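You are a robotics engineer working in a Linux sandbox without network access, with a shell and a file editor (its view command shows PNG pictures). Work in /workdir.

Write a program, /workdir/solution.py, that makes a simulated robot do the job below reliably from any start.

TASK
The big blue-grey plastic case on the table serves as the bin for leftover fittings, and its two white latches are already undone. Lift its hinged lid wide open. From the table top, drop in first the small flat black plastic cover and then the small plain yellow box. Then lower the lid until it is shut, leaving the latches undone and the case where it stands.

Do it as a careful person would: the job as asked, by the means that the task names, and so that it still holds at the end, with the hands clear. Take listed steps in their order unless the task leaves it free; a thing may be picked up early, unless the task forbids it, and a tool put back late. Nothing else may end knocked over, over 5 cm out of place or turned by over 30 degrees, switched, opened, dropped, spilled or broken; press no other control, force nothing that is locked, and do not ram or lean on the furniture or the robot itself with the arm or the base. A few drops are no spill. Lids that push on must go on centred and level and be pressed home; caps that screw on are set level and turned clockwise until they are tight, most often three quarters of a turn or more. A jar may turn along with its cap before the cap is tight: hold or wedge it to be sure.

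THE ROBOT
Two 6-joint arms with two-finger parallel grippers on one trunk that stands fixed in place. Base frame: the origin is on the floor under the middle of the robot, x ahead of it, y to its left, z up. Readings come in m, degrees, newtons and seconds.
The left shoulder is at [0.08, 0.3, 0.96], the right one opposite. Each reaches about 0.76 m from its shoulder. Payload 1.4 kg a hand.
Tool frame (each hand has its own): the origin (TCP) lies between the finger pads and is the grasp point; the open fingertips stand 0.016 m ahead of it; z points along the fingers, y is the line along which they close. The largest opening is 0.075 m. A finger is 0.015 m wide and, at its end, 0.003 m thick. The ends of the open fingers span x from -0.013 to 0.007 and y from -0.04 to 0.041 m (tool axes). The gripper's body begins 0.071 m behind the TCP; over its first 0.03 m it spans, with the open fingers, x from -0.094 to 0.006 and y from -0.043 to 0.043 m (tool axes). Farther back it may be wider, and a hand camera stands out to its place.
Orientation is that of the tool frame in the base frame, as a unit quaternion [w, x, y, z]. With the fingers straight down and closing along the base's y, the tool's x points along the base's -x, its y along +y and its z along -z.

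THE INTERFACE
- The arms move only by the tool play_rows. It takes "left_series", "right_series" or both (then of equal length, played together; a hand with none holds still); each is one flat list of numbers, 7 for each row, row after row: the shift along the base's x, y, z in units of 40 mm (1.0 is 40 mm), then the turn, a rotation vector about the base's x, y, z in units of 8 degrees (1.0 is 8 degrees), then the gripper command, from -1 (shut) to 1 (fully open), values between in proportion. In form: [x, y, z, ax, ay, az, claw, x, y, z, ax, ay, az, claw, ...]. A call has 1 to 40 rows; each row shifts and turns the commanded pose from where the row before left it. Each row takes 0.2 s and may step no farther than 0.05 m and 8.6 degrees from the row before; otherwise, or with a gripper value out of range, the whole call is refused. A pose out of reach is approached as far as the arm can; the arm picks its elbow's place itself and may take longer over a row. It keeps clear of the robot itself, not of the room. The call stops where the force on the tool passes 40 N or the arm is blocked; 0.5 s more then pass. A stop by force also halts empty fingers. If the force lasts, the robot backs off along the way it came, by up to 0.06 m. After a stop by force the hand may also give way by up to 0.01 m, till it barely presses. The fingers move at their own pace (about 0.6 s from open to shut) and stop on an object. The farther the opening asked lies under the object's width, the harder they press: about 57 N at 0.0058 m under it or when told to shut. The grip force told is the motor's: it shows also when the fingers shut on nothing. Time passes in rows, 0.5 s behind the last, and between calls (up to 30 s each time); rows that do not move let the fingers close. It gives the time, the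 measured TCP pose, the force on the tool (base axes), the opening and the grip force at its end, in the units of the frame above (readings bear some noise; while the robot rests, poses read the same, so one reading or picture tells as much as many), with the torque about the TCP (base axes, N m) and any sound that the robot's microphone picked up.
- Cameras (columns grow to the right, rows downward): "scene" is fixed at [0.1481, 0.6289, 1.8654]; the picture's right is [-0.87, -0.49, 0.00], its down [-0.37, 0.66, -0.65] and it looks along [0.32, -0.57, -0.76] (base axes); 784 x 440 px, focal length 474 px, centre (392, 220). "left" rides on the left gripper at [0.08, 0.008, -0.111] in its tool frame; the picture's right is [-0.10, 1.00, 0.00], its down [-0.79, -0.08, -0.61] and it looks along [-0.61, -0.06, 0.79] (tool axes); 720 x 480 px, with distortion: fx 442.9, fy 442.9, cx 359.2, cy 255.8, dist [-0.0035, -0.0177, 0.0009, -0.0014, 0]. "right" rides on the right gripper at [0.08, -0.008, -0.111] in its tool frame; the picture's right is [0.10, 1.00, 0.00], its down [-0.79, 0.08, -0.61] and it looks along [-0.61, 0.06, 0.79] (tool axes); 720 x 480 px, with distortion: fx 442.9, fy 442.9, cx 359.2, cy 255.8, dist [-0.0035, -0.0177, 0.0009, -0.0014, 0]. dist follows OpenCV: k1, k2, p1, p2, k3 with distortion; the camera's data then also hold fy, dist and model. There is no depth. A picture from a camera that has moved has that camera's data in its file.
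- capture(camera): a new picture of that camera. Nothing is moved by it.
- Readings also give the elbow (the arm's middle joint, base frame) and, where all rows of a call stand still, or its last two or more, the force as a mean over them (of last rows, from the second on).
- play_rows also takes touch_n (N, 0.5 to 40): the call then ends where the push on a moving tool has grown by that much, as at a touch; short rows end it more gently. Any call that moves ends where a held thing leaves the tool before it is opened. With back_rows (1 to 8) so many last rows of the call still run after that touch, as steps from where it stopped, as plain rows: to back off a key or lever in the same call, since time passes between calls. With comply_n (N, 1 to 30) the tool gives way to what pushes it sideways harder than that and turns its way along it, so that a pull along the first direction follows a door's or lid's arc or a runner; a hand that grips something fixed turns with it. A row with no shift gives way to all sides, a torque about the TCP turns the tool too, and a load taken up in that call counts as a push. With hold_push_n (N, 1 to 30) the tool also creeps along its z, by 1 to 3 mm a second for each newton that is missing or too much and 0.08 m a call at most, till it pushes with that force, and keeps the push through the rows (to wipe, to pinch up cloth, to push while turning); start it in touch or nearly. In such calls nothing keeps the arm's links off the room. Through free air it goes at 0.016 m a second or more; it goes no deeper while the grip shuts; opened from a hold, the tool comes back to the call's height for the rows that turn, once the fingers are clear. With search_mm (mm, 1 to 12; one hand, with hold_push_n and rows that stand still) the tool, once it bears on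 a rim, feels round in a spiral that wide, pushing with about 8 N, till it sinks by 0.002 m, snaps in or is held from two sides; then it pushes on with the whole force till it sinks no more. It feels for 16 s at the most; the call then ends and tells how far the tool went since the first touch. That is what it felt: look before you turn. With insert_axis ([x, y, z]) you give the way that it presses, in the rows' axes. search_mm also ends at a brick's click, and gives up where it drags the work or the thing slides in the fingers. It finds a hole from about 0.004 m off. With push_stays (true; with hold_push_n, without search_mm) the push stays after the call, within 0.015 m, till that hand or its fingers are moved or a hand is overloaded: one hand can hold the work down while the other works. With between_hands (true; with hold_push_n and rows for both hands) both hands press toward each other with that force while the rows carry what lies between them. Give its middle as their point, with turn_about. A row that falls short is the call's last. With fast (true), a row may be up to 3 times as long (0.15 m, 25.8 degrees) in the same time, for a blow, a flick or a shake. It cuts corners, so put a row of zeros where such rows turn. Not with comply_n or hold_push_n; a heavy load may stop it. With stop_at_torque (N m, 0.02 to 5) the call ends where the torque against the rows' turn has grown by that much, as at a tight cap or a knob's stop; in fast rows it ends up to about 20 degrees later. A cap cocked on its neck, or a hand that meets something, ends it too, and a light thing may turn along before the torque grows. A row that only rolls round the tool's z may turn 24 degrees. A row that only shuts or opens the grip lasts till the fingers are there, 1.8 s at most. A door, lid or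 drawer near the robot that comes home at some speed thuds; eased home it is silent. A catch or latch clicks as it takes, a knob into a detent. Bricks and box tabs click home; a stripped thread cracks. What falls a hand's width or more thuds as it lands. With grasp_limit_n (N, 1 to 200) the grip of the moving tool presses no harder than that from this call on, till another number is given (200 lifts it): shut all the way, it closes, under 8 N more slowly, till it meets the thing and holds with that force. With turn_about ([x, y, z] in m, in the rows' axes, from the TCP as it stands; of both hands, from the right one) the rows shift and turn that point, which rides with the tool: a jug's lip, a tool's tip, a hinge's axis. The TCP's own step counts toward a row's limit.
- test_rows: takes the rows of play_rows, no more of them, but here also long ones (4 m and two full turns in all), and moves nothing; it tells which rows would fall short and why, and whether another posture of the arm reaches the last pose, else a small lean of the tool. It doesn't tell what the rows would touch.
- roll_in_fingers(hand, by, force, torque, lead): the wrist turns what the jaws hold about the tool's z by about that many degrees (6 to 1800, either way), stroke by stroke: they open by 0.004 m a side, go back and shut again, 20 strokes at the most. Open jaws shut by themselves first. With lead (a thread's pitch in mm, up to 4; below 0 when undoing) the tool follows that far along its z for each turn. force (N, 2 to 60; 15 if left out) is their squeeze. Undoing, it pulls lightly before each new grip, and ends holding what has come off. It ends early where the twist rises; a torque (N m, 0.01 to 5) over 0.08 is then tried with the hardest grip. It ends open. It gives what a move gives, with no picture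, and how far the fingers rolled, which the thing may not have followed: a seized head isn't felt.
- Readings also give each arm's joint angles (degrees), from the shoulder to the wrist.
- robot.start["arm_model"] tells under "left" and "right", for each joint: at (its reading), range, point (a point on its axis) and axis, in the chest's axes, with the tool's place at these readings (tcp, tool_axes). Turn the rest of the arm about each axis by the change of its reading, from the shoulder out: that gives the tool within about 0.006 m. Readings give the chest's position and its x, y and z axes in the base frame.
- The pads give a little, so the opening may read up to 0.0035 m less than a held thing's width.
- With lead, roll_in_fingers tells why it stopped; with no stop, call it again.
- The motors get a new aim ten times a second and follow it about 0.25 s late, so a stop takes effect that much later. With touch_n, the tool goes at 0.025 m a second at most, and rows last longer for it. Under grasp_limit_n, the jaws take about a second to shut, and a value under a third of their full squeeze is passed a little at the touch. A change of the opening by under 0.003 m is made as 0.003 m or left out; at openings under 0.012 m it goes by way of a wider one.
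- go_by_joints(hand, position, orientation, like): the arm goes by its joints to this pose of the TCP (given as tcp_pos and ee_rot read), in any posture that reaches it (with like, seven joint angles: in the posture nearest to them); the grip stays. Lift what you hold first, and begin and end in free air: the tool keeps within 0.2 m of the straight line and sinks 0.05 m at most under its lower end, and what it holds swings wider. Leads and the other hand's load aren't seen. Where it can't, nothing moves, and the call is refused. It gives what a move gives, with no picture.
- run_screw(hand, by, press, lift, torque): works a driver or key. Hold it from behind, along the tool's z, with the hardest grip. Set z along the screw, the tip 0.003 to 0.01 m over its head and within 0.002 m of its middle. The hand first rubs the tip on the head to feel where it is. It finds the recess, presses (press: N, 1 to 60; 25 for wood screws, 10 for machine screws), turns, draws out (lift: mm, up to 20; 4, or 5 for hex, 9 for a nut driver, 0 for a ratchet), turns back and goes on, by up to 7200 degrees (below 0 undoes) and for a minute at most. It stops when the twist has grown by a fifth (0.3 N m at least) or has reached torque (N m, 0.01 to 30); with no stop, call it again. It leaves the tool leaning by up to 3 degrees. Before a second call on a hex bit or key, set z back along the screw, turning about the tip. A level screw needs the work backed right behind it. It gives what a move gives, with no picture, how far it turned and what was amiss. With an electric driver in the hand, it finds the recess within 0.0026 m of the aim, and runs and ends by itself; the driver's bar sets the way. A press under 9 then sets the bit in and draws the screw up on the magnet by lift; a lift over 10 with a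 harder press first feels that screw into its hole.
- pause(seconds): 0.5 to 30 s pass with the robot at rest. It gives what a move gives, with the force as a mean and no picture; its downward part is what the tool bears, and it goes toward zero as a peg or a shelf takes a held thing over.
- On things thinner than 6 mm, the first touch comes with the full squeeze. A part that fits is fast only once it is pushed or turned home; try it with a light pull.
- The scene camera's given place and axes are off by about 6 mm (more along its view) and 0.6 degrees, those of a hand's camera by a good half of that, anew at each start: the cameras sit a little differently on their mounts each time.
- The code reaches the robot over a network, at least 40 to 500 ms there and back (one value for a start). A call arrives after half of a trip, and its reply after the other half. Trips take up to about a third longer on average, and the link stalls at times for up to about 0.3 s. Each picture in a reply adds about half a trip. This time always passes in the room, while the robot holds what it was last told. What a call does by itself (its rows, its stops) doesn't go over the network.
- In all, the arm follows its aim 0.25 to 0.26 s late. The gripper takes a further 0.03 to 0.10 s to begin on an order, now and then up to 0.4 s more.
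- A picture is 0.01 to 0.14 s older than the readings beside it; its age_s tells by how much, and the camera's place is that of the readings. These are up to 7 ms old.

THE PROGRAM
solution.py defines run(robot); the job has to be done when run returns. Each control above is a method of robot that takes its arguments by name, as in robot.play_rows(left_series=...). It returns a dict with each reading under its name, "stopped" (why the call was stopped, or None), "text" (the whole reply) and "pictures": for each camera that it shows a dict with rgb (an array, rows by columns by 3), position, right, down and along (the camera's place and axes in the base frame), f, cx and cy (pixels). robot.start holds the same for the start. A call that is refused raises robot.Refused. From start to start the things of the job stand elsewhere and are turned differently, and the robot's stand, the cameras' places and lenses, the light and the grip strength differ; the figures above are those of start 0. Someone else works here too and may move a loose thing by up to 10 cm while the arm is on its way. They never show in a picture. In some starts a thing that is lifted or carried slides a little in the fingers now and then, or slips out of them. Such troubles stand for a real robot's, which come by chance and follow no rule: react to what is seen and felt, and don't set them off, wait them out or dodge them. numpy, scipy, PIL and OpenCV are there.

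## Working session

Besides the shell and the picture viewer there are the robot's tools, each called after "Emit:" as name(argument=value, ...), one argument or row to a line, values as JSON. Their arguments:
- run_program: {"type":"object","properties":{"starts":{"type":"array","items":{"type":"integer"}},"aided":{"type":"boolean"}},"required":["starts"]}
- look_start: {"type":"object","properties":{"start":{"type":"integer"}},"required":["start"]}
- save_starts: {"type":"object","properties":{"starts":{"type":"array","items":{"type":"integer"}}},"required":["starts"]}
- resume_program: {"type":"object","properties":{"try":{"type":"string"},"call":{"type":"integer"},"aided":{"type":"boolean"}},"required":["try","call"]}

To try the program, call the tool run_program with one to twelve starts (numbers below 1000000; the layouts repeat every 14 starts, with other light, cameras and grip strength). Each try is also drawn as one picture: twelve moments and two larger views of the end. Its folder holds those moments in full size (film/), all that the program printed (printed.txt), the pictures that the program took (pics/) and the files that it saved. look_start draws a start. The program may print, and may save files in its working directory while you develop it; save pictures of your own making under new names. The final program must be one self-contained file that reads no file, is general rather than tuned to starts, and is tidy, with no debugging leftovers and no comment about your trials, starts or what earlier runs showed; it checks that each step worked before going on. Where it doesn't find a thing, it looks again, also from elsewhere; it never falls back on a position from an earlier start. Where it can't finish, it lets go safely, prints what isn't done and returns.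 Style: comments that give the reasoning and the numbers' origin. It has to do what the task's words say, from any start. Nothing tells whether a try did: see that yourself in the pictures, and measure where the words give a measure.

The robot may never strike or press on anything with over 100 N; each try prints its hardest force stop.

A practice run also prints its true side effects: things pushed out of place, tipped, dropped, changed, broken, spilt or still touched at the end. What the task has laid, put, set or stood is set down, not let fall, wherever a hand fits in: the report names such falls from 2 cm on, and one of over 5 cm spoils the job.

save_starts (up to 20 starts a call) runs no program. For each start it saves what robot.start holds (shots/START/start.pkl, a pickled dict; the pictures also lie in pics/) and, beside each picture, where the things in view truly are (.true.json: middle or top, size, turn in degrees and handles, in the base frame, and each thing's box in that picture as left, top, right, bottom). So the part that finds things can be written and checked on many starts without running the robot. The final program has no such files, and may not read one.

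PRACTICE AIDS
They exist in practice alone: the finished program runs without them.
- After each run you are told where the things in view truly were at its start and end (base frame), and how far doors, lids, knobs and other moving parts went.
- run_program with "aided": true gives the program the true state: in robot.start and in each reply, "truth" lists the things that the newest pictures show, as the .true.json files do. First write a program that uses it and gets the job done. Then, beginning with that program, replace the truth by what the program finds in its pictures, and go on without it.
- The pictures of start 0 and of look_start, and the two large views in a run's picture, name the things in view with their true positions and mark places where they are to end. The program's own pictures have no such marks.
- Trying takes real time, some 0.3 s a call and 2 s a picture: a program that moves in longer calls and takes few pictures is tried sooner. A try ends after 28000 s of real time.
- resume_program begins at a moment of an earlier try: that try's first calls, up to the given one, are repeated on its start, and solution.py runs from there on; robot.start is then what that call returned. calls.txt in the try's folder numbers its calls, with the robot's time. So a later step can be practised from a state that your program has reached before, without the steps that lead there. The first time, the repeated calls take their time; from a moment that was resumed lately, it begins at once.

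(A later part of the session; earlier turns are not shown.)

```bash
cd /workdir && cat src/c_plan.py
```

```text
# ---------------------------------------------------------------- planning

OTHER = {"left": "right", "right": "left"}
# A waiting arm is folded up and turned outward, clear of the table's things and the other arm.
PARKED = {"left": np.array([35, -15, 85, 80, 0, 0]), "right": np.array([-35, -15, 85, 80, 0, 0])}
TRAVEL = 0.13    # the hand's lowest point goes this high over the table: 3 cm over the case's rim
SLACK = 0.026    # opening beyond a thing's width: each side allows for twice the error of a look
RELEASE = 0.016  # opening beyond its width to let go
PINCH = np.array([-0.003, 0, 0.008])  # the middle of the pads' front half, in the tool's axes


def clearance(hand, q, points, obstacles, margins=0):
    """The least distance from the obstacles of these points of the tool and of the 9 cm thick arm."""
    ends = link_ends(hand, q)
    links = np.concatenate(np.linspace(ends[..., 1:-1, :], ends[..., 2:, :], 7), -2)
    return np.minimum(distances(obstacles, forward(hand, q)(points), margins).min(-1),
                      distances(obstacles, links, margins).min(-1) - 0.045)


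def between(start, end, step):
    """Joint angles on the way from start to end, so many degrees apart at most."""
    return np.linspace(start, end, int(abs(end - start).max() / step) + 2)[1:]


def straight(start, end):
    """Poses on the straight way from start to end, 1 cm and 3 degrees apart at most."""
    step = start.step_to(end)
    count = int(max(np.linalg.norm(step[:3]) / 0.01, np.linalg.norm(step[3:]) / 3)) + 1
    return start.moved(np.linspace(0 * step, step, count + 1)[1:])


def detours(hand, start, end, points, obstacles, margins):
    """Ways from start to end that keep these margins, the shortest first: direct, or by one more place."""
    def free(q):
        return clearance(hand, q, points, obstacles, margins) >= 0

    if free(between(start, end, 2)).all():
        yield [end]
    rng, count = np.random.default_rng(0), 3000
    vias = (start + (end - start) * rng.uniform(0, 1, (count, 1))
            + rng.normal(0, 1, (count, 6)) * rng.uniform(3, 30, (count, 1)))
    vias = vias[(joint_room(vias) > 0) & free(vias)]
    length = np.linalg.norm(vias - start, axis=1) + np.linalg.norm(vias - end, axis=1)
    for via in vias[length.argsort()]:
        if free(np.r_[between(start, via, 2), between(via, end, 2)]).all():
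            yield [via, end]


def route(hand, start, end, points, obstacles):
    """Joint angles to pass on a free way from start to end.

    Lag and the joints' errors may each put the hand off by over 1 cm. So the way keeps 4 cm from each
    obstacle, and failing that 2 cm; where one of its ends is nearer, it may come about as near."""
    at_ends = [clearance(hand, np.array([start, end]), points, [b]).min() for b in obstacles]
    for margins in (np.minimum(at_ends, 0.04), min(0.02, *at_ends)):
        if way := next(detours(hand, start, end, points, obstacles, margins - 0.003), None):
            return way
    raise Trouble(f"there is no free way for the {hand} arm")


def raised(hand, q, points):
    """The arm swung up about its shoulder alone, until these points are at the height of travel."""
    for _ in range(3):
        tool = forward(hand, q)
        lacking = np.maximum(TABLE + TRAVEL - tool(points)[..., 2].min(-1), 0)
        reach = np.linalg.norm((tool.pos - BASES[hand])[..., :2], axis=-1)
        q = q - np.degrees(lacking / reach)[..., None] * np.eye(6)[1]
    return q


def way_out(hand, poses, back, points):
    """Joint angles from each pose back along the fingers (three), then up to travel (four more)."""
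    near = [inverse(hand, poses @ shift(0, 0, -part * back)) for part in (0, 0.5, 1)]
    return np.stack(near + list(np.linspace(near[-1], raised(hand, near[-1], points), 5)[1:]), -2)


def tightness(hand, ways, points, obstacles):
    """A cost in metres for ways within 22 mm of an obstacle or 5 degrees of a joint's limit, or with
    the elbow bent by under 36 degrees, which leaves less than 2 cm of reach for corrections.

    It is over 1 for those that cannot be taken: within 5 mm, or beyond a limit."""
    room = joint_room(ways).min(-1)
    points = np.broadcast_to(points, (len(ways), *points.shape[-2:]))
    free, near = np.zeros(len(ways)), room > -5
    free[near] = clearance(hand, ways[near], points[near, None], obstacles).min(-1)
    lacking = np.maximum([0.022 - free, 5 - room, 36 - ways[..., 2].min(-1)], 0)
    return (2, 0.002, 0.001) @ lacking + (free < 0.005) + (room < 0)


def best_plan(plan, low, high, count):
    """Random search in a box of parameters, each round nearer to the best of the round before.

    `plan` gives arrays with one entry for each set of parameters; the first holds the costs."""
    rng = np.random.default_rng(0)
    choices = rng.uniform(low, high, (count, len(low)))
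    for scale in (0.12, 0.08, 0.05, 0.03):
        elite = choices[plan(choices)[0].argsort()[:6]]
        nearby = np.repeat(elite, 25, 0) + scale * np.subtract(high, low) * rng.normal(size=(150, len(low)))
        choices = np.clip(np.r_[elite, nearby], low, high)
    results = plan(choices)
    return [each[results[0].argmin()] for each in results]


def wrist_turns(hand, targets, lean, side, roll):
    """Tool orientations by the wrist's own three turns, for an arm that points at the targets."""
    x, y, _ = np.moveaxis(targets - BASES[hand], -1, 0)
    return pointing(np.degrees(np.arctan2(y, x)), lean, 0) @ turn(X, side) @ turn(Z, roll)


def viewpoint(hand, target, scenery, unlike, rng):
    """A cost and joint angles from which the hand's camera sees the target.

    Best is a steep view with a straight wrist, 30 degrees or more from a camera at `unlike`.
    A little chance in the cost makes a second look differ from the first."""
    lean, side, roll, distance = rng.uniform((0, -40, -90, 0.24), (60, 40, 90, 0.32), (1500, 4)).T
    tools = wrist_turns(hand, target, lean, side, roll)
    sight = (tools @ turn(Y, -22))(Z)  # into the middle of the picture's part above the fingers
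    eyes = target - distance[:, None] * sight
    q = inverse(hand, Pose(tools.rot, eyes - tools(CAMERA)))
    obstacles = scenery + [CLUTTER] + arm_boxes(OTHER[hand], PARKED[OTHER[hand]])
    fine = (joint_room(q) > 3) & (clearance(hand, q, hand_points(OPENING), obstacles) > 0.02)
    hidden = sum(ray_depths(scenery, target + 0.03 * aside, eyes).min(0) < 1 for aside in (X, Y, -X, -Y))
    cost = abs(angle_between(sight, -Z) - 20) + 0.1 * (abs(side) + abs(roll)) + 20 * hidden
    if unlike is not None:
        cost += 3 * np.maximum(30 - angle_between(sight, target - unlike), 0)
    cost = np.where(fine, cost + rng.uniform(0, 10, len(cost)), np.inf)
    return cost.min(), q[cost.argmin()]


def angle_between(ways, other):
    return np.degrees(np.arctan2(np.linalg.norm(np.cross(ways, other), axis=-1), ways @ other))


# `held` is the thing's box in the tool's axes, and `way` leads from the pose out and up.
Grasp = namedtuple("Grasp", "cost hand pose opening width held way")
Spot = namedtuple("Spot", "cost way")


def scrapes_table(poses, points):
    """Whether any part of the hand but the fingers' ends comes within 12 mm of the table."""
    return poses(points[points[:, 2] < -0.03])[..., 2].min(-1) < TABLE + 0.012


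def pinch(hand, resting, yaw, obstacles):
    """This hand's best grasp across one pair of sides of a box on the table."""
    length, width, height = 2 * abs(turn(Z, yaw)(resting.half))
    points = hand_points(width + SLACK)
    top_part = max(height / 2 - 0.028, 0)  # a tall box is taken 28 mm under its top

    def plan(choices):
        tilt, side, twist, along = choices.T
        poses = (resting.pose @ turn(Z, yaw) @ shift(along, 0, top_part)
                 @ turn(Z, twist) @ turn(X, side) @ pointing(0, tilt, 0) @ shift(*-PINCH))
        poses = shift(0, 0, np.maximum(TABLE + 0.002 - poses(points)[..., 2].min(-1), 0)) @ poses
        held = poses.inv() @ resting.pose
        load = surface(resting._replace(pose=held))
        back = np.minimum(FINGERTIP + 0.015 - load[..., 2].min(-1), 0.06)  # 15 mm clear of the box
        loaded = np.concatenate([np.broadcast_to(points, (len(load), *points.shape)), load], 1)
        ways = way_out(hand, poses, back, loaded)
        cost = tightness(hand, ways, loaded, obstacles) + scrapes_table(poses, points)
        # A tilt about the line of closing does little harm; a skew or off-centre grip does more.
        return cost + abs(choices) @ (0.0003, 0.003, 0.001, 0.6), poses, held, ways

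    limits = np.array([60, 8, 12, max(length / 2 - 0.016, 0)])
    cost, pose, held, way = best_plan(plan, -limits, limits, 600)
    return Grasp(cost, hand, pose, width + SLACK, width, resting._replace(pose=held), way)


def grasps(hand, resting, obstacles):
    """All the ways in which this hand can pinch a box on the table."""
    found = [pinch(hand, resting, yaw, obstacles) for yaw in (0, 90, 180, 270)
             if 2 * abs(turn(Z, yaw)(resting.half))[1] + SLACK <= OPENING]
    return [grasp for grasp in found if grasp.cost < 1]


def pulls(resting, on_table, obstacles):
    """The short shifts along the table that give a hand more room over the box, the best first.

    The table's edges run along the base's axes, so the rectangle round places where something
    has stood is table for certain; the box's middle stays in that."""
    heading, length = combinations(range(0, 360, 15), (0.035, 0.07))
    shifts = length[:, None] * turn(Z, heading)(X)
    ends = resting.pose.pos + shifts
    safe = (abs(ends - np.clip(ends, np.min(on_table, 0), np.max(on_table, 0)))[:, :2] < 0.003).all(1)
    safe &= distances(obstacles, surface(resting) + shifts[:, None]).min(1) > 0.005
    body = 0.07 * Z  # where the gripper's body would be
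    gain = distances(obstacles, ends + body) - distances(obstacles, resting.pose(body))
    return [shifts[index] for index in (-gain).argsort() if safe[index] and gain[index] > 0.015]


def touch(hand, resting, pull, obstacles):
    """This hand's best way to set its shut fingertips on a box's top and draw it along."""
    points = hand_points(0)

    def plan(choices):
        lean, side, roll, along = choices.T
        tops = resting.pose(resting.half * Z + along[:, None] * X)
        poses = Pose(wrist_turns(hand, tops, lean, side, roll).rot, tops) @ shift(0, 0, -FINGERTIP)
        ways = [way_out(hand, shift(*part * pull) @ poses, 0.06, points) for part in (0, 0.5, 1)]
        cost = tightness(hand, np.concatenate(ways, 1), points, obstacles) + scrapes_table(poses, points)
        return cost + abs(choices) @ (0.0003, 0.0006, 0.0001, 0.6), poses, ways[0]

    along = resting.half[0] - 0.012
    cost, pose, way = best_plan(plan, (-10, -50, -110, -along), (65, 50, 110, along), 600)
    return Grasp(cost, hand, pose, 0, 0, None, way)


def best_drag(resting, on_table, obstacles):
    """The best shift that a hand can give a flat box and its way to do so, or two Nones."""
    if resting.half[2] < resting.half[0]:  # a tall box would tip
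        for pull in pulls(resting, on_table, obstacles)[:6]:
            plan = min((touch(hand, resting, pull, obstacles) for hand in BASES), key=lambda plan: plan.cost)
            if plan.cost < 1:
                return pull, plan
    return None, None


def spot_in_case(grasp, case, obstacles):
    """Where in the case to let go of a box held like this, so that it has a short way to fall.

    It may be dropped in, so the fall counts only a third against room for the hand and a sure grasp."""
    hand, held = grasp.hand, grasp.held
    points = np.vstack([hand_points(grasp.width + RELEASE), surface(held)])

    def plan(choices):
        x, y, lean, side, roll, gap = choices.T
        targets = case(np.c_[x, y, 0 * x])
        tools = Pose(wrist_turns(hand, targets, lean, side, roll).rot, targets)
        tools = shift(0, 0, TABLE + CONTENTS + 0.003 + gap - tools(points)[..., 2].min(-1)) @ tools
        ways = way_out(hand, tools, 0.035, points)
        fall = tools(held.pose.pos)[:, 2] - TABLE - CONTENTS - held.half.min()
        lies_on_finger = abs(tools(Y) - tools.pos)[:, 2] > 0.6  # it slides off a pad over 53 degrees
        return fall / 3 + lies_on_finger + tightness(hand, ways, points, obstacles), ways

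    # The tool stays about 5 cm inside the walls.
    return Spot(*best_plan(plan, (-0.14, -0.09, -10, -55, -115, 0), (0.14, 0.09, 65, 55, 115, 0.06), 2000))
```

```bash
cd /workdir && cat src/e_job.py
```

```text
# ---------------------------------------------------------------- the job

# The two holds on the lid, as tool poses in the case's frame; `out` draws the hand back from it.
# Their headings and leans are those that keep the wrists inside their limits all the way.
def hook(angle, out=0.0):
    """The open right hand, with the tip of its lower finger 1 cm under the tab."""
    tip = lid_pose(angle)((-0.015, -0.151 - out, 0.108))
    return Pose(pos=tip) @ pointing(85, 76, 90) @ shift(0.001, OPENING / 2, -FINGERTIP)


def over_tab(angle):
    """The same finger on top of the lid, 2 cm behind its front edge."""
    return shift(0, 0.03, 0.022) @ hook(angle)


def cage(angle, out=0.0):
    """The left hand, with one finger over and one under the lid's left edge, 22 cm from the hinge."""
    return lid_pose(angle) @ shift(-0.1665 - out, -0.072, 0.114) @ pointing(5, 90, 90)


HANDOVER = 24    # the gap beside the left hand is then 9 cm, enough for its lower finger and body
DIP = 2.1        # the hook goes in this much under the lid's angle: 11 mm under the tab
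WIDE_OPEN = 88   # from here on the lid stands by itself
ANY_ANGLE = (*range(0, WIDE_OPEN, 10), *range(WIDE_OPEN, LID_STOP + 1, 2))
NEARLY_SHUT = (0, 1, 2, 4, 7, 10, 15, 20)
SQUEEZE = 12     # newtons: many times either thing's weight, and no harm to a light box

# Tool poses in the case's frame from which each hand's camera sees most of the case.
OVERVIEW = {"left": shift(-0.26, -0.05, 0.22) @ pointing(0, 40, 0),
            "right": shift(0.03, -0.42, 0.19) @ pointing(80, 25, 0)}
# Joint angles from which it sees the table ahead, from high above anything on it.
LOOKOUT = {"left": np.array([-15, -30, 82, 93, 0, 0]), "right": np.array([30, -20, 72, 93, 0, 0])}
# Places in the case's frame to look at for a thing: before the case first, then all round it
# as far as the arms reach. A look covers about 10 cm to each side.
SEARCH = [(0.03, -0.29), (-0.05, -0.23), (0.15, -0.25), (-0.03, -0.38), (-0.15, -0.28), (0.27, -0.2),
          (0.12, -0.35), (-0.26, -0.12), (0.29, -0.05), (-0.27, 0.05)]


class Job:
    def __init__(self, robot):
        self.robot, self.estimate = robot, Estimate()
        self.arms = {hand: Arm(robot, self.estimate, hand) for hand in BASES}
        self.left, self.right = self.arms["left"], self.arms["right"]
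        self.case = self.estimate.case
        self.lid = None              # its angle, once the case is found
        self.calibrated = {"scene"}  # cameras whose mounts need no look at the fingers any more
        self.on_table = {}           # each thing's box, as last seen
        self.missed = None           # the last of those boxes that a hand did not find there
        self.replan = False          # whether a hand has just seen the thing a little beyond its reach
        self.seen_at = []            # every place on the table where a thing has been
        self.in_case = []            # the room that the things take up in the case
        self.holding = None          # the grasp on the thing that is being carried
        self.rng = np.random.default_rng(0)

    # ---- seeing

    def picture(self, name):
        """A new view from this camera, with the robot's own parts masked."""
        at_rest = self.robot.pause(seconds=0.5)  # pictures are a little older than their readings
        for arm in self.arms.values():
            arm.read(at_rest)
        own = self.arms.get(name)
        view = View(self.robot.capture(camera=name)["pictures"][name], name, own and own.q)
        if name not in self.calibrated and self.estimate.see_fingers(view, own.opening):
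            self.calibrated.add(name)
        self.estimate.correct(view)
        for arm in self.arms.values():
            for part in arm_parts(arm.hand, arm.angles(), arm.opening, arm is own):
                view.hide(part)
        return view

    def sees_case(self, view, lid_angles=None):
        """Whether the view shows the case with its lid at one of these angles; if so, note which."""
        angle = self.estimate.see_case(view, [self.lid] if lid_angles is None else lid_angles)
        if angle is not None:
            self.lid = angle
        return angle is not None

    def look_at(self, target, hands=BASES, unlike=None):
        """A view of this point from whichever of these hands sees it best, or None if none can."""
        options = {hand: viewpoint(hand, target, self.scenery(), unlike, self.rng) for hand in hands}
        hand = min(options, key=lambda hand: options[hand][0])
        if options[hand][0] == np.inf:
            return None
        arm = self.take_turn(hand)
        arm.grip = OPENING
        self.go(arm, options[hand][1])
        return self.picture(hand)

    def survey(self, arm, lid_angles=None):
        """See the case with this hand's camera, from other places if need be."""
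        self.go_by_case(arm, OVERVIEW[arm.hand])
        if self.sees_case(self.picture(arm.hand), lid_angles):
            return
        for x in (-0.12, 0, -0.19):  # along its front edge
            view = self.look_at(self.case()((x, -0.14, 0.11)), [arm.hand])
            if view and self.sees_case(view, lid_angles):
                return
        raise Trouble(f"the {arm.hand} hand's camera does not make out the case")

    def find_case(self):
        for arm in self.arms.values():
            if arm.pose().pos[2] < TABLE + 0.1:  # up first, so as not to sweep over the table
                arm.slide(shift(0, 0, 0.1) @ arm.pose())
            arm.swing([PARKED[arm.hand]])
        for name in ("scene", "left", "right"):
            if name in self.arms:
                self.arms[name].swing([LOOKOUT[name]])
            view = self.picture(name)
            if name in self.arms:
                self.arms[name].swing([PARKED[name]])
            self.estimate.guess_case(spot_case(view))
            if self.sees_case(view, [0]):
                return
        raise Trouble("the case is not to be seen")

    def measure_lid(self):
        """Find how far the lid is open, with both hands away from it."""
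        self.estimate.loosen_case()
        self.park(self.left)
        self.park(self.right)
        if not self.sees_case(self.picture("scene"), ANY_ANGLE):
            self.survey(self.left, ANY_ANGLE)

    # ---- getting about

    def scenery(self):
        return placed(self.case(), open_case(self.lid))

    def around(self, thing):
        """What a hand has to keep clear of when it reaches for this thing."""
        return self.scenery() + [b for other, b in self.on_table.items() if other != thing]

    def go(self, arm, goal, load=(), **options):
        """Swing to these joint angles, above all that may stand on the table and clear of the case."""
        points = np.vstack([hand_points(max(arm.opening, arm.grip)), *load])
        other = self.arms[OTHER[arm.hand]]
        obstacles = self.scenery() + [CLUTTER] + arm_boxes(other.hand, other.q)
        arm.swing(route(arm.hand, arm.angles(), goal, points, obstacles), **options)

    def go_by_case(self, arm, pose):
        arm.grip = OPENING
        self.go(arm, inverse(arm.hand, self.case() @ pose))

    def lift(self, arm, points, obstacles):
        """Rise to the height of travel: directly if that is free, else back along the fingers first."""
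        ways = [way_out(arm.hand, arm.pose(), back, points) for back in (0, 0.03, 0.06)]
        costs = tightness(arm.hand, np.array(ways), points, obstacles) + (0, 0.005, 0.01)
        arm.swing(ways[costs.argmin()][1:], 3, pace=0.025)

    def park(self, arm):
        if abs(arm.angles() - PARKED[arm.hand]).max() > 10:
            self.go(arm, PARKED[arm.hand])

    def take_turn(self, hand):
        """One arm works over the table at a time."""
        self.park(self.arms[OTHER[hand]])
        return self.arms[hand]

    # ---- the lid

    def lead(self, arm, hold, start, end, pace):
        """Move a hand along the lid's arc, in steps of 2 degrees."""
        angles = np.linspace(start, end, int(abs(end - start) / 2) + 2)[1:]
        arm.follow(inverse(arm.hand, self.case() @ hold(angles)), pace=pace)

    def angle_at(self, arm, hold):
        """The lid angle that this hand stands at, or None if it is over 3 cm from that hold's arc."""
        angles = np.arange(-5, LID_STOP + 5, 0.2)
        gaps = np.linalg.norm((self.case() @ hold(angles)).pos - arm.pose().pos, axis=1)
        return angles[gaps.argmin()] if gaps.min() < 0.03 else None

    def hook_angle(self):
        """The angle of a lid that rests on the right hand's lower fingertip."""
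        _, y, z = (self.case().inv() @ self.right.pose())((0, -OPENING / 2, FINGERTIP)) - HINGE
        return np.degrees(np.arctan2(z, -y)) - 1.3  # the tab's underside is 7 mm over the hinge

    def approach_tab(self, lid_angles):
        """Bring the right hand before the tab, with two looks on the way; False if both fail."""
        self.go_by_case(self.right, hook(max(self.lid, 8), 0.1))
        seen = False
        for above, out in ((1, 0.075), (-1.5, 0.035)):
            self.right.slide(self.case() @ hook(self.lid + above, out))
            seen |= self.sees_case(self.picture("right"), lid_angles)
        return seen

    def lift_by_tab(self):
        """Put the hook under the tab and lift the lid to the handover. Returns the angle asked.

        The soft arm trails what is asked by about 1 degree for each newton that the lid takes."""
        asked = self.lid - DIP
        self.right.slide(self.case() @ hook(asked), pace=0.01)
        self.right.settle(self.case() @ hook(asked))
        while (missing := HANDOVER - self.hook_angle()) > 1:
            if asked - self.hook_angle() > 25:
                raise Trouble("the lid does not give way")
            step = min(missing, 8)
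            self.lead(self.right, hook, asked, asked + step, 0.01)
            asked += step
        return asked

    def lower_by_tab(self, start):
        """Ease the lid home, lower the hook until it is free of the tab, and draw it out."""
        self.lead(self.right, hook, start, min(start, 6), 0.01)
        self.lead(self.right, hook, min(start, 6), -DIP, 0.005)
        self.right.settle(self.case() @ hook(-DIP), 0.003)
        self.right.slide(self.case() @ hook(-1.5, 0.04), pace=0.015)
        self.right.slide(self.case() @ hook(4, 0.09))
        self.lid = 0

    def unhook(self, start, lid):
        """Take the hook from under a lid that the left hand has taken over at this angle."""
        self.lead(self.right, hook, start, lid - 4, 0.01)
        self.right.slide(self.case() @ hook(lid - 4, 0.08))

    def enter_cage(self):
        """Put the left fingers round the lid's edge; False if a light pinch does not find it there.

        The edge is about 25 mm thick. With play between the fingers, the hinge alone guides it."""
        self.left.slide(self.case() @ cage(self.lid), pace=0.015)
        self.left.set_grip(0, grasp_limit_n=5)
        found = 0.014 < self.left.opening < 0.036
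        self.left.set_grip(0.042)
        if not found:
            self.leave_cage(self.lid)
        return found

    def leave_cage(self, angle):
        self.left.set_grip(OPENING)
        self.left.slide(self.case() @ cage(angle, 0.09))

    def swing_open(self):
        """Lead the lid in the left hand to just short of its stop, and leave it standing."""
        self.lead(self.left, cage, self.lid, LID_STOP - 1, 0.015)
        self.lid = LID_STOP - 1
        self.leave_cage(self.lid)

    def take_shut_lid(self):
        """Lift the lid by its tab and hand it over to the left hand; False if that fails."""
        self.survey(self.right)
        self.survey(self.left)
        self.go_by_case(self.left, cage(HANDOVER, 0.08))
        self.sees_case(self.picture("left"))
        if not self.approach_tab([self.lid]):
            return False
        asked = self.lift_by_tab()
        self.lid = self.hook_angle()
        self.sees_case(self.picture("left"), [0, *self.lid + np.arange(-6, 5, 2)])
        if self.lid == 0 or not self.enter_cage():
            self.lower_by_tab(asked)
            return False
        handover, self.lid = self.lid, self.lid + 10  # off the hook, yet under its upper finger
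        self.lead(self.left, cage, handover, self.lid, 0.01)
        self.unhook(asked, handover)
        return True

    def take_open_lid(self):
        """Take a lid that stands open into the left hand; False if that fails."""
        self.park(self.right)
        self.survey(self.left)
        self.lid = min(self.lid, LID_STOP - 3)
        self.go_by_case(self.left, cage(self.lid, 0.08))
        return self.enter_cage()

    def open_lid(self):
        for _ in range(3):
            if self.take_shut_lid() if self.lid < HANDOVER else self.take_open_lid():
                self.swing_open()
            self.measure_lid()
            if self.lid >= WIDE_OPEN:
                return
        raise Trouble("the lid does not stay open")

    def lower_lid(self):
        """Lower the lid with the left hand, take it over by its tab and ease it home."""
        self.survey(self.right)
        if not self.take_open_lid():
            return
        self.lead(self.left, cage, self.lid, HANDOVER, 0.015)
        self.left.set_grip(OPENING)
        self.lid = HANDOVER - 6  # it sinks with the lower finger
        self.estimate.loosen_case()
        self.approach_tab(self.lid + np.arange(-3, 4))  # unseen will do: there is room under it now
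        asked = self.lift_by_tab()
        self.leave_cage(HANDOVER)
        self.lower_by_tab(asked)

    def press_lid(self):
        """Press down a lid that its weight does not shut; asking 10 degrees too far gives 10 N."""
        self.go_by_case(self.right, over_tab(self.lid + 12))
        self.lead(self.right, over_tab, self.lid + 12, -10, 0.01)
        self.lead(self.right, over_tab, -10, 12, 0.02)

    def shut_lid(self):
        for _ in range(4):
            if self.lid > HANDOVER + 10:
                self.lower_lid()
            elif self.lid > 0:
                self.press_lid()
            self.measure_lid()
            if self.lid < HANDOVER:  # a narrow gap only shows from near
                self.survey(self.right, NEARLY_SHUT)
                self.park(self.right)
            if self.lid == 0:
                return
        raise Trouble("the lid does not shut")

    # ---- the two things

    def find(self, thing, near=None):
        """Note where the thing rests on the table; False if it is nowhere to be seen.

        Something of its colour on the floor can pass for it in one view, but not at the same
        place from a second side. So each sighting gets up to three more looks."""
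        places = [self.case()((x, y, 0.02)) for x, y in SEARCH]
        for place in places if near is None else [near, *places]:
            earlier, eye = None, None
            for _ in range(4):
                view = self.look_at(place, unlike=eye)
                if view is None:
                    break
                self.sees_case(view)
                seen = spot_thing(view, thing, placed(self.case(), case_body() + case_lid(self.lid)))
                if seen is None:
                    break
                if earlier and same_place(earlier.box, seen.box) and max(earlier.score, seen.score) > SURE:
                    self.on_table[thing] = grounded(max(earlier, seen, key=lambda each: each.score).box)
                    self.seen_at.append(self.on_table[thing].pose.pos)
                    return True
                earlier, eye, place = seen, view.pose.pos, seen.box.pose.pos
        self.on_table.pop(thing, None)
        return False

    def choose_grasp(self, thing):
        """The easiest grasp and its spot in the case, or two Nones if there is no such pair.

        With the fingers inside, the camera, 14 cm from them, must not dip among the things outside."""
        obstacles = placed(self.case(), open_case(self.lid, beside=0.2)) + self.in_case
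        plans = [(grasp, spot_in_case(grasp, self.case(), obstacles))
                 for hand in BASES for grasp in grasps(hand, self.on_table[thing], self.around(thing))]
        return min((plan for plan in plans if plan[1].cost < 1),
                   key=lambda plan: plan[0].cost + plan[1].cost, default=(None, None))

    def reach(self, thing, grasp):
        """Bring the fingers to the thing. Returns the pose there, or None if it lies otherwise.

        A last look from just before it takes out the errors that the arm has in this posture.
        A shift of over 2 cm means that it has been moved, unless it is then found where it was."""
        arm, resting = self.take_turn(grasp.hand), self.on_table[thing]
        arm.grip = grasp.opening
        self.go(arm, grasp.way[-1])
        arm.swing(grasp.way[-2:1:-1], 3)
        view = self.picture(arm.hand)
        self.sees_case(view)
        seen = examine(view, thing, resting, 0.01)
        within = 0.04 if self.missed is not None and same_place(self.missed, resting) else 0.02
        there = seen.score > LIKELY and same_place(resting, seen.box, within)
        goal = seen.box.pose @ resting.pose.inv() @ grasp.pose
        if not there:
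            print(f"The {thing.name} is not where it was seen.")
            self.missed = resting
        elif joint_room(inverse(arm.hand, goal)) < -2:
            self.on_table[thing], self.replan = grounded(seen.box), True
        if not there or self.replan:
            arm.swing(grasp.way[3:], 3)
            return None
        short = goal @ shift(0, 0, -0.008)  # the lag is mended before the fingertips near the table
        arm.slide(goal @ shift(0, 0, -0.025), pace=0.015)
        arm.slide(short, pace=0.01)
        arm.settle(short, 0.002)
        arm.settle(goal)
        return goal

    def pull_clear(self, thing):
        """Drag a flat thing out from what hems it in, under the shut fingertips; False if it can't be."""
        obstacles = self.around(thing)
        under_case = self.case()(surface(box((-0.165, 0.165), (-0.115, 0.115), (0, 0))))  # 3 cm may overhang
        pull, plan = best_drag(self.on_table[thing], np.r_[self.seen_at, under_case], obstacles)
        if plan is None:
            return False
        arm, goal = self.arms[plan.hand], self.reach(thing, plan)
        if goal is not None:
            arm.slide(shift(0, 0, -0.015) @ goal, pace=0.005)  # about 5 N on the soft arm
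            arm.settle(shift(*pull) @ arm.pose(), 0.005, rounds=2)  # the pull, then what friction held back
            self.lift(arm, hand_points(0), obstacles)
        return True

    def grips_something(self, arm):
        """Shut the fingers until they stand still: both things are thicker than 8 mm every way.

        Under a force limit they go about 17 mm a second, so a reading may catch them on their way."""
        for _ in range(5):
            before = arm.opening
            with suppress(Stopped):  # by a thing that slips out just then
                arm.set_grip(0, grasp_limit_n=SQUEEZE)
                if not 0.008 < arm.opening < before - 0.002:
                    break
        return arm.opening > 0.008

    def release(self, grasp):
        arm = self.arms[grasp.hand]
        arm.set_grip(grasp.width + RELEASE)
        self.holding = None
        self.lift(arm, hand_points(arm.grip), self.scenery())

    def carry(self, thing, grasp, spot):
        """Take the thing from between the fingers into the case, and let go of it there.

        Returns whether it was held all the way, and where it last was."""
        arm, load = self.arms[grasp.hand], surface(grasp.held)
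        held = self.grips_something(arm) and abs(arm.opening - grasp.width) < 0.007  # across, not askew
        if held:
            self.holding = grasp
            try:
                self.lift(arm, np.r_[hand_points(grasp.width), load], self.around(thing))
                self.go(arm, spot.way[-1], [load], step=3, pace=0.025)
                arm.swing(spot.way[-2::-1], 2, pace=0.015)
            except Stopped:  # a slip stops the move, too
                if self.grips_something(arm):
                    raise
            held = self.grips_something(arm)
        if not held:
            print(f"The {thing.name} {'slipped out of' if self.holding else 'is not well in'} the fingers.")
        last_place = (arm.pose() @ grasp.held.pose).pos
        self.release(grasp)
        if held and self.grips_something(arm):
            self.holding = grasp
            raise Trouble(f"the {thing.name} stays in the fingers")
        return held, last_place

    def stow(self, thing):
        """Get the thing from the table into the case, whatever happens to it on the way."""
        place = self.on_table[thing].pose.pos if thing in self.on_table else None
        over_case, pulls = False, 0
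        for _ in range(10):
            known, self.replan = self.replan, False
            if not (known or self.find(thing, place)):
                if over_case:  # it slipped above the case and lies nowhere round it
                    break
                raise Trouble(f"the {thing.name} is not to be seen")
            place, over_case = self.on_table[thing].pose.pos, False
            grasp, spot = self.choose_grasp(thing)
            # A grasp that costs over 0.04 is both tight and skew.
            if (grasp is None or grasp.cost > 0.04) and pulls < 3 and self.pull_clear(thing):
                pulls += 1
            elif grasp is None:
                raise Trouble(f"no hand can get round the {thing.name}")
            elif self.reach(thing, grasp) is not None:
                delivered, place = self.carry(thing, grasp, spot)
                if delivered:
                    break
                over_case = (abs(self.case().inv()(place)[:2]) < INSIDE + 0.03).all()
                place[2] = TABLE + 0.02
        else:
            raise Trouble(f"the {thing.name} could not be held")
        self.on_table.pop(thing, None)
        self.in_case.append(Box(shift(*place[:2], TABLE + CONTENTS), np.array([0.035, 0.035, 0.02])))

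    def stow_cover(self):
        self.find(YELLOW_BOX)  # so as not to knock it over
        self.stow(COVER)

    # ---- when a step fails

    def put_back(self):
        """Set a thing that is still held down where it was taken from."""
        if grasp := self.holding:
            arm, load = self.arms[grasp.hand], surface(grasp.held)
            self.lift(arm, np.r_[hand_points(grasp.width), load], self.scenery())
            self.go(arm, grasp.way[-1], [load], step=3, pace=0.025)
            arm.swing(grasp.way[-2::-1], 2, pace=0.01)
            self.release(grasp)

    def leave_lid(self):
        """Take a lid that rests on a hand to where it stays by itself: wide open, or shut."""
        caged, hooked = self.angle_at(self.left, cage), self.angle_at(self.right, hook)
        if caged is None:
            if hooked is not None:
                self.lower_by_tab(hooked)
            return
        if hooked is not None:
            self.unhook(hooked, min(hooked, caged - 6))
        self.lid = caged
        self.swing_open()

    def rise(self):
        for arm in self.arms.values():
            self.lift(arm, hand_points(arm.opening), self.scenery())

    def let_go(self):
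        """Leave everything at rest and take the hands away, as far as each part of that can be done."""
        for part in (self.put_back, self.leave_lid, self.rise, self.measure_lid):
            with suppress(Trouble, self.robot.Refused):
                part()

    def manage(self, step):
        """Do a step, anew if it fails; False, with the hands clear, if it fails three times."""
        for _ in range(3):
            try:
                step()
                return True
            except (Trouble, self.robot.Refused) as trouble:
                print(f"Trouble: {trouble}.")
                if self.lid is not None:  # else the hands have not been near anything yet
                    self.let_go()
        return False


def run(robot):
    job = Job(robot)
    steps = [("find the case", job.find_case),
             ("open the lid", job.open_lid),
             ("put in the black cover", job.stow_cover),
             ("put in the yellow box", partial(job.stow, YELLOW_BOX)),
             ("shut the lid", job.shut_lid)]
    while steps and job.manage(steps[0][1]):
        steps.pop(0)
    if steps:
        print("Not done:", "; ".join(name for name, _ in steps))
    else:
        print("Done: the cover and the box are in the case, and its lid is shut.")
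```

View /workdir/runs/044_start4034/film.png

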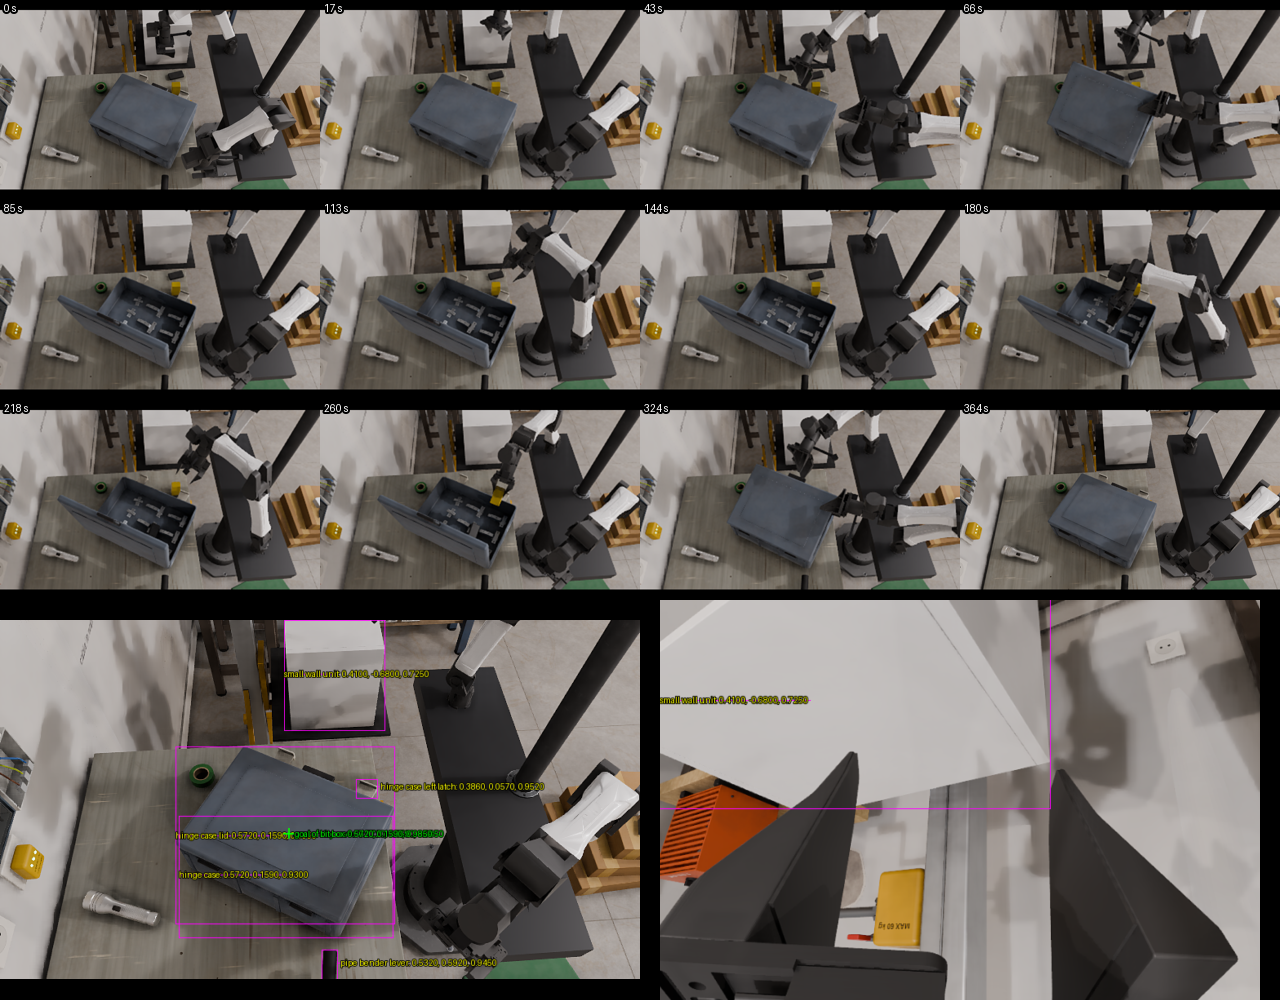

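```bash
cd /workdir && ls runs/044_start4034/pics | grep png | tr '\n' ' '; echo; wc -l runs/044_start4034/calls.txt; sed -n '1,400p' runs/044_start4034/calls.txt | cut -c1-110 | tail -130
```

```text
000_left.png 000_right.png 000_scene.png 007_scene.png 011_right.png 014_left.png 018_left.png 023_right.png 027_right.png 037_left.png 055_scene.png 059_right.png 065_left.png 070_right.png 074_right.png 082_left.png 110_right.png 115_left.png 121_right.png 143_right.png 147_left.png 159_right.png 162_right.png 179_scene.png 182_right.png 
150 runs/044_start4034/calls.txt
21 38.6 s pause
22 38.7 s capture
23 40.7 s play_rows
24 41.5 s play_rows
25 43.3 s play_rows
26 44.9 s play_rows
27 47.0 s play_rows
28 48.4 s play_rows
29 49.5 s pause
30 49.5 s capture
31 53.4 s play_rows
32 58.5 s play_rows
33 59.8 s play_rows
34 61.6 s play_rows
35 63.2 s play_rows
36 65.7 s play_rows
37 72.8 s play_rows
38 74.2 s play_rows
39 76.6 s play_rows
40 80.2 s play_rows
41 84.1 s play_rows
42 85.2 s pause
43 85.3 s capture
44 94.5 s play_rows
45 95.6 s pause
46 95.7 s capture
47 104.4 s play_rows
48 112.6 s play_rows
49 113.7 s pause
50 113.8 s capture
51 124.7 s play_rows
52 128.3 s play_rows
53 129.3 s pause
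54 129.4 s capture
55 136.2 s play_rows
56 137.3 s pause
57 137.3 s capture
58 144.2 s play_rows
59 153.1 s play_rows
60 154.5 s play_rows
61 156.1 s play_rows
62 157.1 s pause
63 157.2 s capture
64 160.0 s play_rows
65 161.1 s play_rows
66 161.9 s play_rows
67 162.7 s play_rows
68 163.4 s play_rows
69 164.2 s play_rows
70 165.0 s play_rows
71 165.7 s play_rows
72 166.5 s play_rows
73 167.5 s play_rows
74 170.4 s play_rows
75 171.6 s play_rows
76 174.2 s play_rows
77 180.2 s play_rows
78 183.5 s play_rows
79 184.7 s play_rows
80 186.0 s play_rows
81 188.6 s play_rows
82 193.2 s play_rows
83 199.8 s play_rows
84 203.4 s play_rows
85 204.5 s pause
86 204.6 s capture
87 210.6 s play_rows
88 218.4 s play_rows
89 219.5 s pause
90 219.6 s capture
91 233.4 s play_rows
92 240.0 s play_rows
93 241.6 s play_rows
94 242.7 s pause
95 242.7 s capture
96 245.1 s play_rows
97 246.3 s play_rows
98 247.1 s play_rows
99 247.8 s play_rows
100 248.6 s play_rows
101 249.4 s play_rows
102 250.1 s play_rows
103 253.1 s play_rows
104 254.3 s play_rows
105 256.8 s play_rows
106 260.2 s play_rows
107 262.4 s play_rows
108 263.6 s play_rows
109 265.0 s play_rows
110 266.7 s play_rows
111 271.3 s play_rows
112 274.3 s play_rows
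113 275.3 s pause
114 275.4 s capture
115 280.2 s play_rows
116 282.6 s play_rows
117 283.6 s pause
118 283.7 s capture
119 288.3 s play_rows
120 290.7 s play_rows
121 295.4 s play_rows
122 296.8 s play_rows
123 304.8 s play_rows
124 306.6 s play_rows
125 310.6 s play_rows
126 311.8 s play_rows
127 312.8 s pause
128 312.9 s capture
129 316.7 s play_rows
130 317.7 s pause
131 317.8 s capture
132 321.1 s play_rows
133 321.9 s play_rows
134 323.9 s play_rows
135 325.0 s play_rows
136 326.2 s play_rows
137 328.6 s play_rows
138 331.6 s play_rows
139 334.1 s play_rows
140 334.9 s play_rows
141 336.5 s play_rows
142 338.4 s play_rows
143 344.6 s play_rows
144 349.2 s play_rows
145 350.3 s pause
146 350.3 s capture
147 357.1 s play_rows
148 358.1 s pause
149 358.2 s capture
150 364.5 s play_rows
```

```bash
cd /workdir && cat src/a_geom.py
```

```text
"""Open the blue case, put in the black cover and then the yellow box, and shut the lid.

Seeing. The case and the two things are modelled as boxes, and their outlines are fitted to the
pictures. The hands truly lie some degrees from where they are read, so a Kalman filter estimates
the errors of joints and cameras along with the case's place, and each fine move follows a look
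from the hand that makes it.

The lid. Only a tab at its front edge gives a hold on the shut lid, and no arm can follow that tab
all the way up. So one finger of the right hand lifts the tab a little, the left hand takes the
lid's side edge loosely between its fingers and swings it open. Shutting is the same backwards.

The things. Grasps, and places low in the case to let go at, are searched for among the poses that
the joints allow. A thing that has been moved or has slipped is looked for and taken again.

Lengths are in metres and angles in degrees, unless a comment says otherwise.
"""
import itertools
from collections import namedtuple
from contextlib import suppress
from functools import partial
from statistics import median_low

import cv2
import numpy as np
from scipy.ndimage import map_coordinates
from scipy.spatial.transform import Rotation

X, Y, Z = np.eye(3)


class Trouble(Exception):
    """A step did not work."""


# ---------------------------------------------------------------- geometry

class Pose:
    """A rigid motion, or an array of them: a @ b chains two, and a(points) applies one."""

    def __init__(self, rot=np.eye(3), pos=(0, 0, 0)):
        self.rot, self.pos = np.asarray(rot, float), np.asarray(pos, float)
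        if self.rot.shape[:-1] != self.pos.shape:
            self.pos = self.pos + np.zeros(self.rot.shape[:-1])
            self.rot = self.rot + np.zeros(self.pos.shape + (3,))

    def __getitem__(self, index):
        return Pose(self.rot[index], self.pos[index])

    def __matmul__(self, other):
        return Pose(self.rot @ other.rot, (self.rot @ other.pos[..., None])[..., 0] + self.pos)

    def __call__(self, points):
        pos = self.pos if np.ndim(points) == 1 else self.pos[..., None, :]
        return np.asarray(points) @ self.rot.swapaxes(-1, -2) + pos

    def inv(self):
        return Pose(self.rot.swapaxes(-1, -2)) @ Pose(pos=-self.pos)

    def moved(self, step):
        """Shifted by step[:3] and turned by step[3:] about its own origin, in the outer axes."""
        turned = Rotation.from_rotvec(step[..., 3:], degrees=True).as_matrix() @ self.rot
        return Pose(turned, self.pos + step[..., :3])

    def step_to(self, other):
        turned = Rotation.from_matrix(other.rot @ self.rot.swapaxes(-1, -2)).as_rotvec(degrees=True)
        return np.concatenate([other.pos - self.pos, turned], -1)


def shift(x, y, z):
    return Pose(pos=np.stack(np.broadcast_arrays(x, y, z), -1))


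def turn(axis, angle):
    cross, angle = np.cross(np.eye(3), axis), np.radians(angle)[..., None, None]
    return Pose(np.eye(3) + np.sin(angle) * cross + (1 - np.cos(angle)) * (cross @ cross))


def pointing(heading, lean, roll):
    """A tool that leans from straight down toward a compass heading, rolled about its own z."""
    return turn(Z, heading) @ turn(Y, 180 - lean) @ turn(Z, roll)


def yaw_of(pose):
    return np.degrees(np.arctan2(pose.rot[1, 0], pose.rot[0, 0]))


def combinations(*choices):
    """One flat array for each list of choices, which together hold every combination."""
    return [grid.ravel() for grid in np.meshgrid(*choices, indexing="ij")]


# A box with half these sizes and edges rounded by `radius`. It is `marked` if it has the colour
# by which the thing is told from its surroundings.
Box = namedtuple("Box", "pose half radius marked", defaults=(0, False))


def box(xs, ys, zs, radius=0, marked=False):
    spans = np.sort([xs, ys, zs])
    return Box(shift(*spans.mean(1)), (spans[:, 1] - spans[:, 0]) / 2, radius, marked)


def placed(pose, boxes):
    return [b._replace(pose=pose @ b.pose) for b in boxes]


def surface(b):
    """Points of a box: its corners, and the middles of its edges, its faces and itself."""
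    return b.pose(np.array(list(itertools.product((-1, 0, 1), repeat=3))) * b.half)


def distances(boxes, points, margins=0):
    """Each point's distance from the nearest box, less that box's margin; below zero inside one."""
    columns = np.ascontiguousarray(points.reshape(-1, 3).T)
    nearest = np.inf
    for b, margin in zip(boxes, np.broadcast_to(margins, len(boxes))):
        out = abs(b.pose.rot.T @ (columns - b.pose.pos[:, None])) - b.half[:, None]
        distance = np.linalg.norm(np.maximum(out, 0), axis=0) + np.minimum(out.max(0), 0)
        nearest = np.minimum(nearest, distance - margin)
    return nearest.reshape(points.shape[:-1])


# ---------------------------------------------------------------- the things

# The sizes in this section are measured on the things themselves; where they stand is seen anew.
TABLE = 0.88

# `rests` holds the half sizes for each way in which a thing can rest, the upright one last: the
# cover is 80 x 40 x 16 mm and the box 78 x 42 x 30 mm. `contrast` is the step in its colour map
# between the thing and the table where the light suits it least.
Thing = namedtuple("Thing", "name colour rests radius contrast")
COVER = Thing("black cover", "black", ((0.04, 0.02, 0.008), (0.04, 0.008, 0.02)), 0.003, 0.7)
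YELLOW_BOX = Thing("yellow box", "yellow",
                   ((0.039, 0.021, 0.015), (0.039, 0.015, 0.021), (0.021, 0.015, 0.039)), 0.002, 0.3)

# The case's frame stands on the table under its middle, with y from the latches to the hinge.
HINGE = np.array([0, 0.148, 0.101])
LID_STOP = 100                      # the lid opens no farther
INSIDE = np.array([0.187, 0.137])   # from the middle to the walls
CONTENTS = 0.025                    # height of the fittings that lie in it


def lid_pose(angle):
    return shift(*HINGE) @ turn(X, -angle) @ shift(*-HINGE)


def case_body():
    """The blue tub, its white label, and the two white latches, which stand out when undone."""
    boxes = [box((-0.195, 0.195), (-0.144, 0.144), (0, 0.1), 0.005, True),
             box((-0.044, 0.044), (-0.1455, -0.14), (0.0265, 0.05))]
    undone = shift(0, -0.146, 0.074) @ turn(X, 80)
    for xs in ((-0.1325, -0.088), (0.088, 0.1325)):
        boxes += placed(undone, [box(xs, (-0.008, 0.001), (-0.003, 0.055), 0.001),
                                 box(xs, (-0.023, 0.0105), (0.052, 0.058), 0.001)])
    return boxes


def case_lid(angle):
    """The blue lid, and the tab that stands out 16 mm from its front edge."""
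    return placed(lid_pose(angle), [box((-0.197, 0.197), (-0.144, 0.146), (0.104, 0.1245), 0.006, True),
                                    box((-0.0415, 0.0415), (-0.1605, -0.138), (0.108, 0.118), 0.004)])


def open_case(angle, beside=0.0):
    """The case with four walls in place of the solid tub, for a hand that reaches into it.

    The walls can be made thicker, to take in whatever stands up to this far beside them."""
    x, y = 0.195 + beside, 0.145 + beside
    walls = [box((side * INSIDE[0], side * x), (-y, y), (0, 0.1)) for side in (-1, 1)]
    walls += [box((-x, x), (side * INSIDE[1], side * y), (0, 0.1)) for side in (-1, 1)]
    return walls + case_body()[1:] + case_lid(angle)


# The table with all that stands on it within reach, but for the case: nothing there is 10 cm high.
CLUTTER = box((0, 2), (-2, 2), (0, TABLE + 0.1))


# ---------------------------------------------------------------- the arms' build

# From the robot's arm model. The joints are counted here as heading, shoulder, elbow and wrist
# pitch (each from straight on), sideways tilt and roll. The limits lie a few degrees inside the
# true ones, and the elbow never straightens, where the arm could not follow a row.
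BASES = {"left": np.array([0.06, 0.3, 0.96]), "right": np.array([0.06, -0.3, 0.96])}
SHOULDER_OUT = 0.02
LINKS = np.array([0.264, 0.2522, 0.074])
WRIST_TO_TCP = np.array([0.0442, 0, 0.1663])
JOINT_LOW = np.array([-140, -85, 22, -71, -84, -114])
JOINT_HIGH = np.array([140, 115, 157, 99, 84, 114])

# From the gripper's description, in the tool's axes.
OPENING = 0.075
FINGERTIP = 0.016
CAMERA = np.array([0.08, 0, -0.111])
# Sections of a finger, which widens from its given tip to the given body: z, least x, thickness.
FINGER = np.array([(0.016, -0.009, 0.003), (0, -0.014, 0.007), (-0.02, -0.028, 0.012),
                   (-0.04, -0.055, 0.017), (-0.062, -0.094, 0.023)])


def arm_points(hand, q):
    """Shoulder, elbow, end of the forearm and wrist."""
    pitch = np.radians(np.cumsum(q[..., 1:4], -1))
    links = LINKS[:, None] * np.stack([np.sin(pitch), 0 * pitch, np.cos(pitch)], -1)
    return BASES[hand] + turn(Z, q[..., 0])(np.cumsum(np.insert(links, 0, SHOULDER_OUT * X, -2), -2))


def forward(hand, q):
    """The tool's pose for these joint angles."""
    wrist = turn(Z, q[..., 0]) @ turn(Y, q[..., 1:4].sum(-1)) @ turn(X, -q[..., 4]) @ turn(Z, q[..., 5])
    return Pose(wrist.rot, arm_points(hand, q)[..., -1, :]) @ shift(*WRIST_TO_TCP)


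def inverse(hand, pose):
    """Joint angles for a tool pose. Out of reach they come with a straight elbow."""
    x, y, z = np.moveaxis(pose(-WRIST_TO_TCP) - BASES[hand], -1, 0)
    heading = np.arctan2(y, x)
    tool = turn(Z, -np.degrees(heading)) @ pose
    ahead, aside, upward = np.moveaxis(tool.rot[..., 2], -1, 0)
    pitch, side = np.arctan2(ahead, upward) % (2 * np.pi), np.arcsin(np.clip(aside, -1, 1))
    upper, fore, last = LINKS
    out, up = np.hypot(x, y) - SHOULDER_OUT - last * np.sin(pitch), z - last * np.cos(pitch)
    elbow = np.arccos(np.clip((out**2 + up**2 - upper**2 - fore**2) / (2 * upper * fore), -1, 1))
    shoulder = np.arctan2(out, up) - np.arctan2(fore * np.sin(elbow), upper + fore * np.cos(elbow))
    rest = (turn(X, np.degrees(side)) @ turn(Y, -np.degrees(pitch)) @ tool).rot
    roll = np.arctan2(rest[..., 1, 0], rest[..., 0, 0])
    return np.degrees(np.stack([heading, shoulder, elbow, pitch - shoulder - elbow, side, roll], -1))


def joint_room(q):
    return np.minimum(q - JOINT_LOW, JOINT_HIGH - q).min(-1)


def finger_points(opening, side):
    return np.array([(x, side * (opening / 2 + y), z) for z, back, thick in FINGER
                     for x in np.linspace(back, 0.007, 2 + int(-back / 0.02)) for y in (0, thick)])


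def hand_points(opening):
    """Points on the fingers, the gripper's body, and the camera with its bracket."""
    body = itertools.product(np.linspace(-0.094, 0.006, 5), (-0.045, 0, 0.045), (-0.071, -0.1))
    camera = CAMERA + 0.02 * np.r_[np.eye(3), -np.eye(3), [(-1.5, 0, 0), (-3, 0, 0)]]
    return np.vstack([finger_points(opening, -1), finger_points(opening, 1), list(body), camera])


def link_ends(hand, q):
    """The arm's middle line, from the shoulder to the gripper's motor."""
    return np.concatenate([arm_points(hand, q), forward(hand, q)([(-0.044, 0, -0.12)])], -2)


def arm_parts(hand, q, opening, from_own_camera):
    """Clouds of points whose convex hulls cover the arm in a picture."""
    tool = forward(hand, q)
    if from_own_camera:
        rail = box((-0.09, 0.009), (-0.065, 0.065), (-0.085, -0.06))
        return [tool(finger_points(opening, side)) for side in (-1, 1)] + [tool(surface(rail))]
    ends, ball = link_ends(hand, q), 0.05 * np.r_[np.eye(3), -np.eye(3)]
    return [tool(hand_points(opening))] + [np.r_[a + ball, b + ball] for a, b in zip(ends, ends[1:])]


def arm_boxes(hand, q):
    """The arm as an obstacle to the other one; the robot keeps their middles about 0.15 apart."""
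    ends = np.r_[link_ends(hand, q), [forward(hand, q).pos]]
    return [Box(Pose(Rotation.align_vectors([b - a], [Z])[0].as_matrix(), (a + b) / 2),
                0.1 + np.linalg.norm(b - a) / 2 * Z) for a, b in zip(ends, ends[1:])]
```

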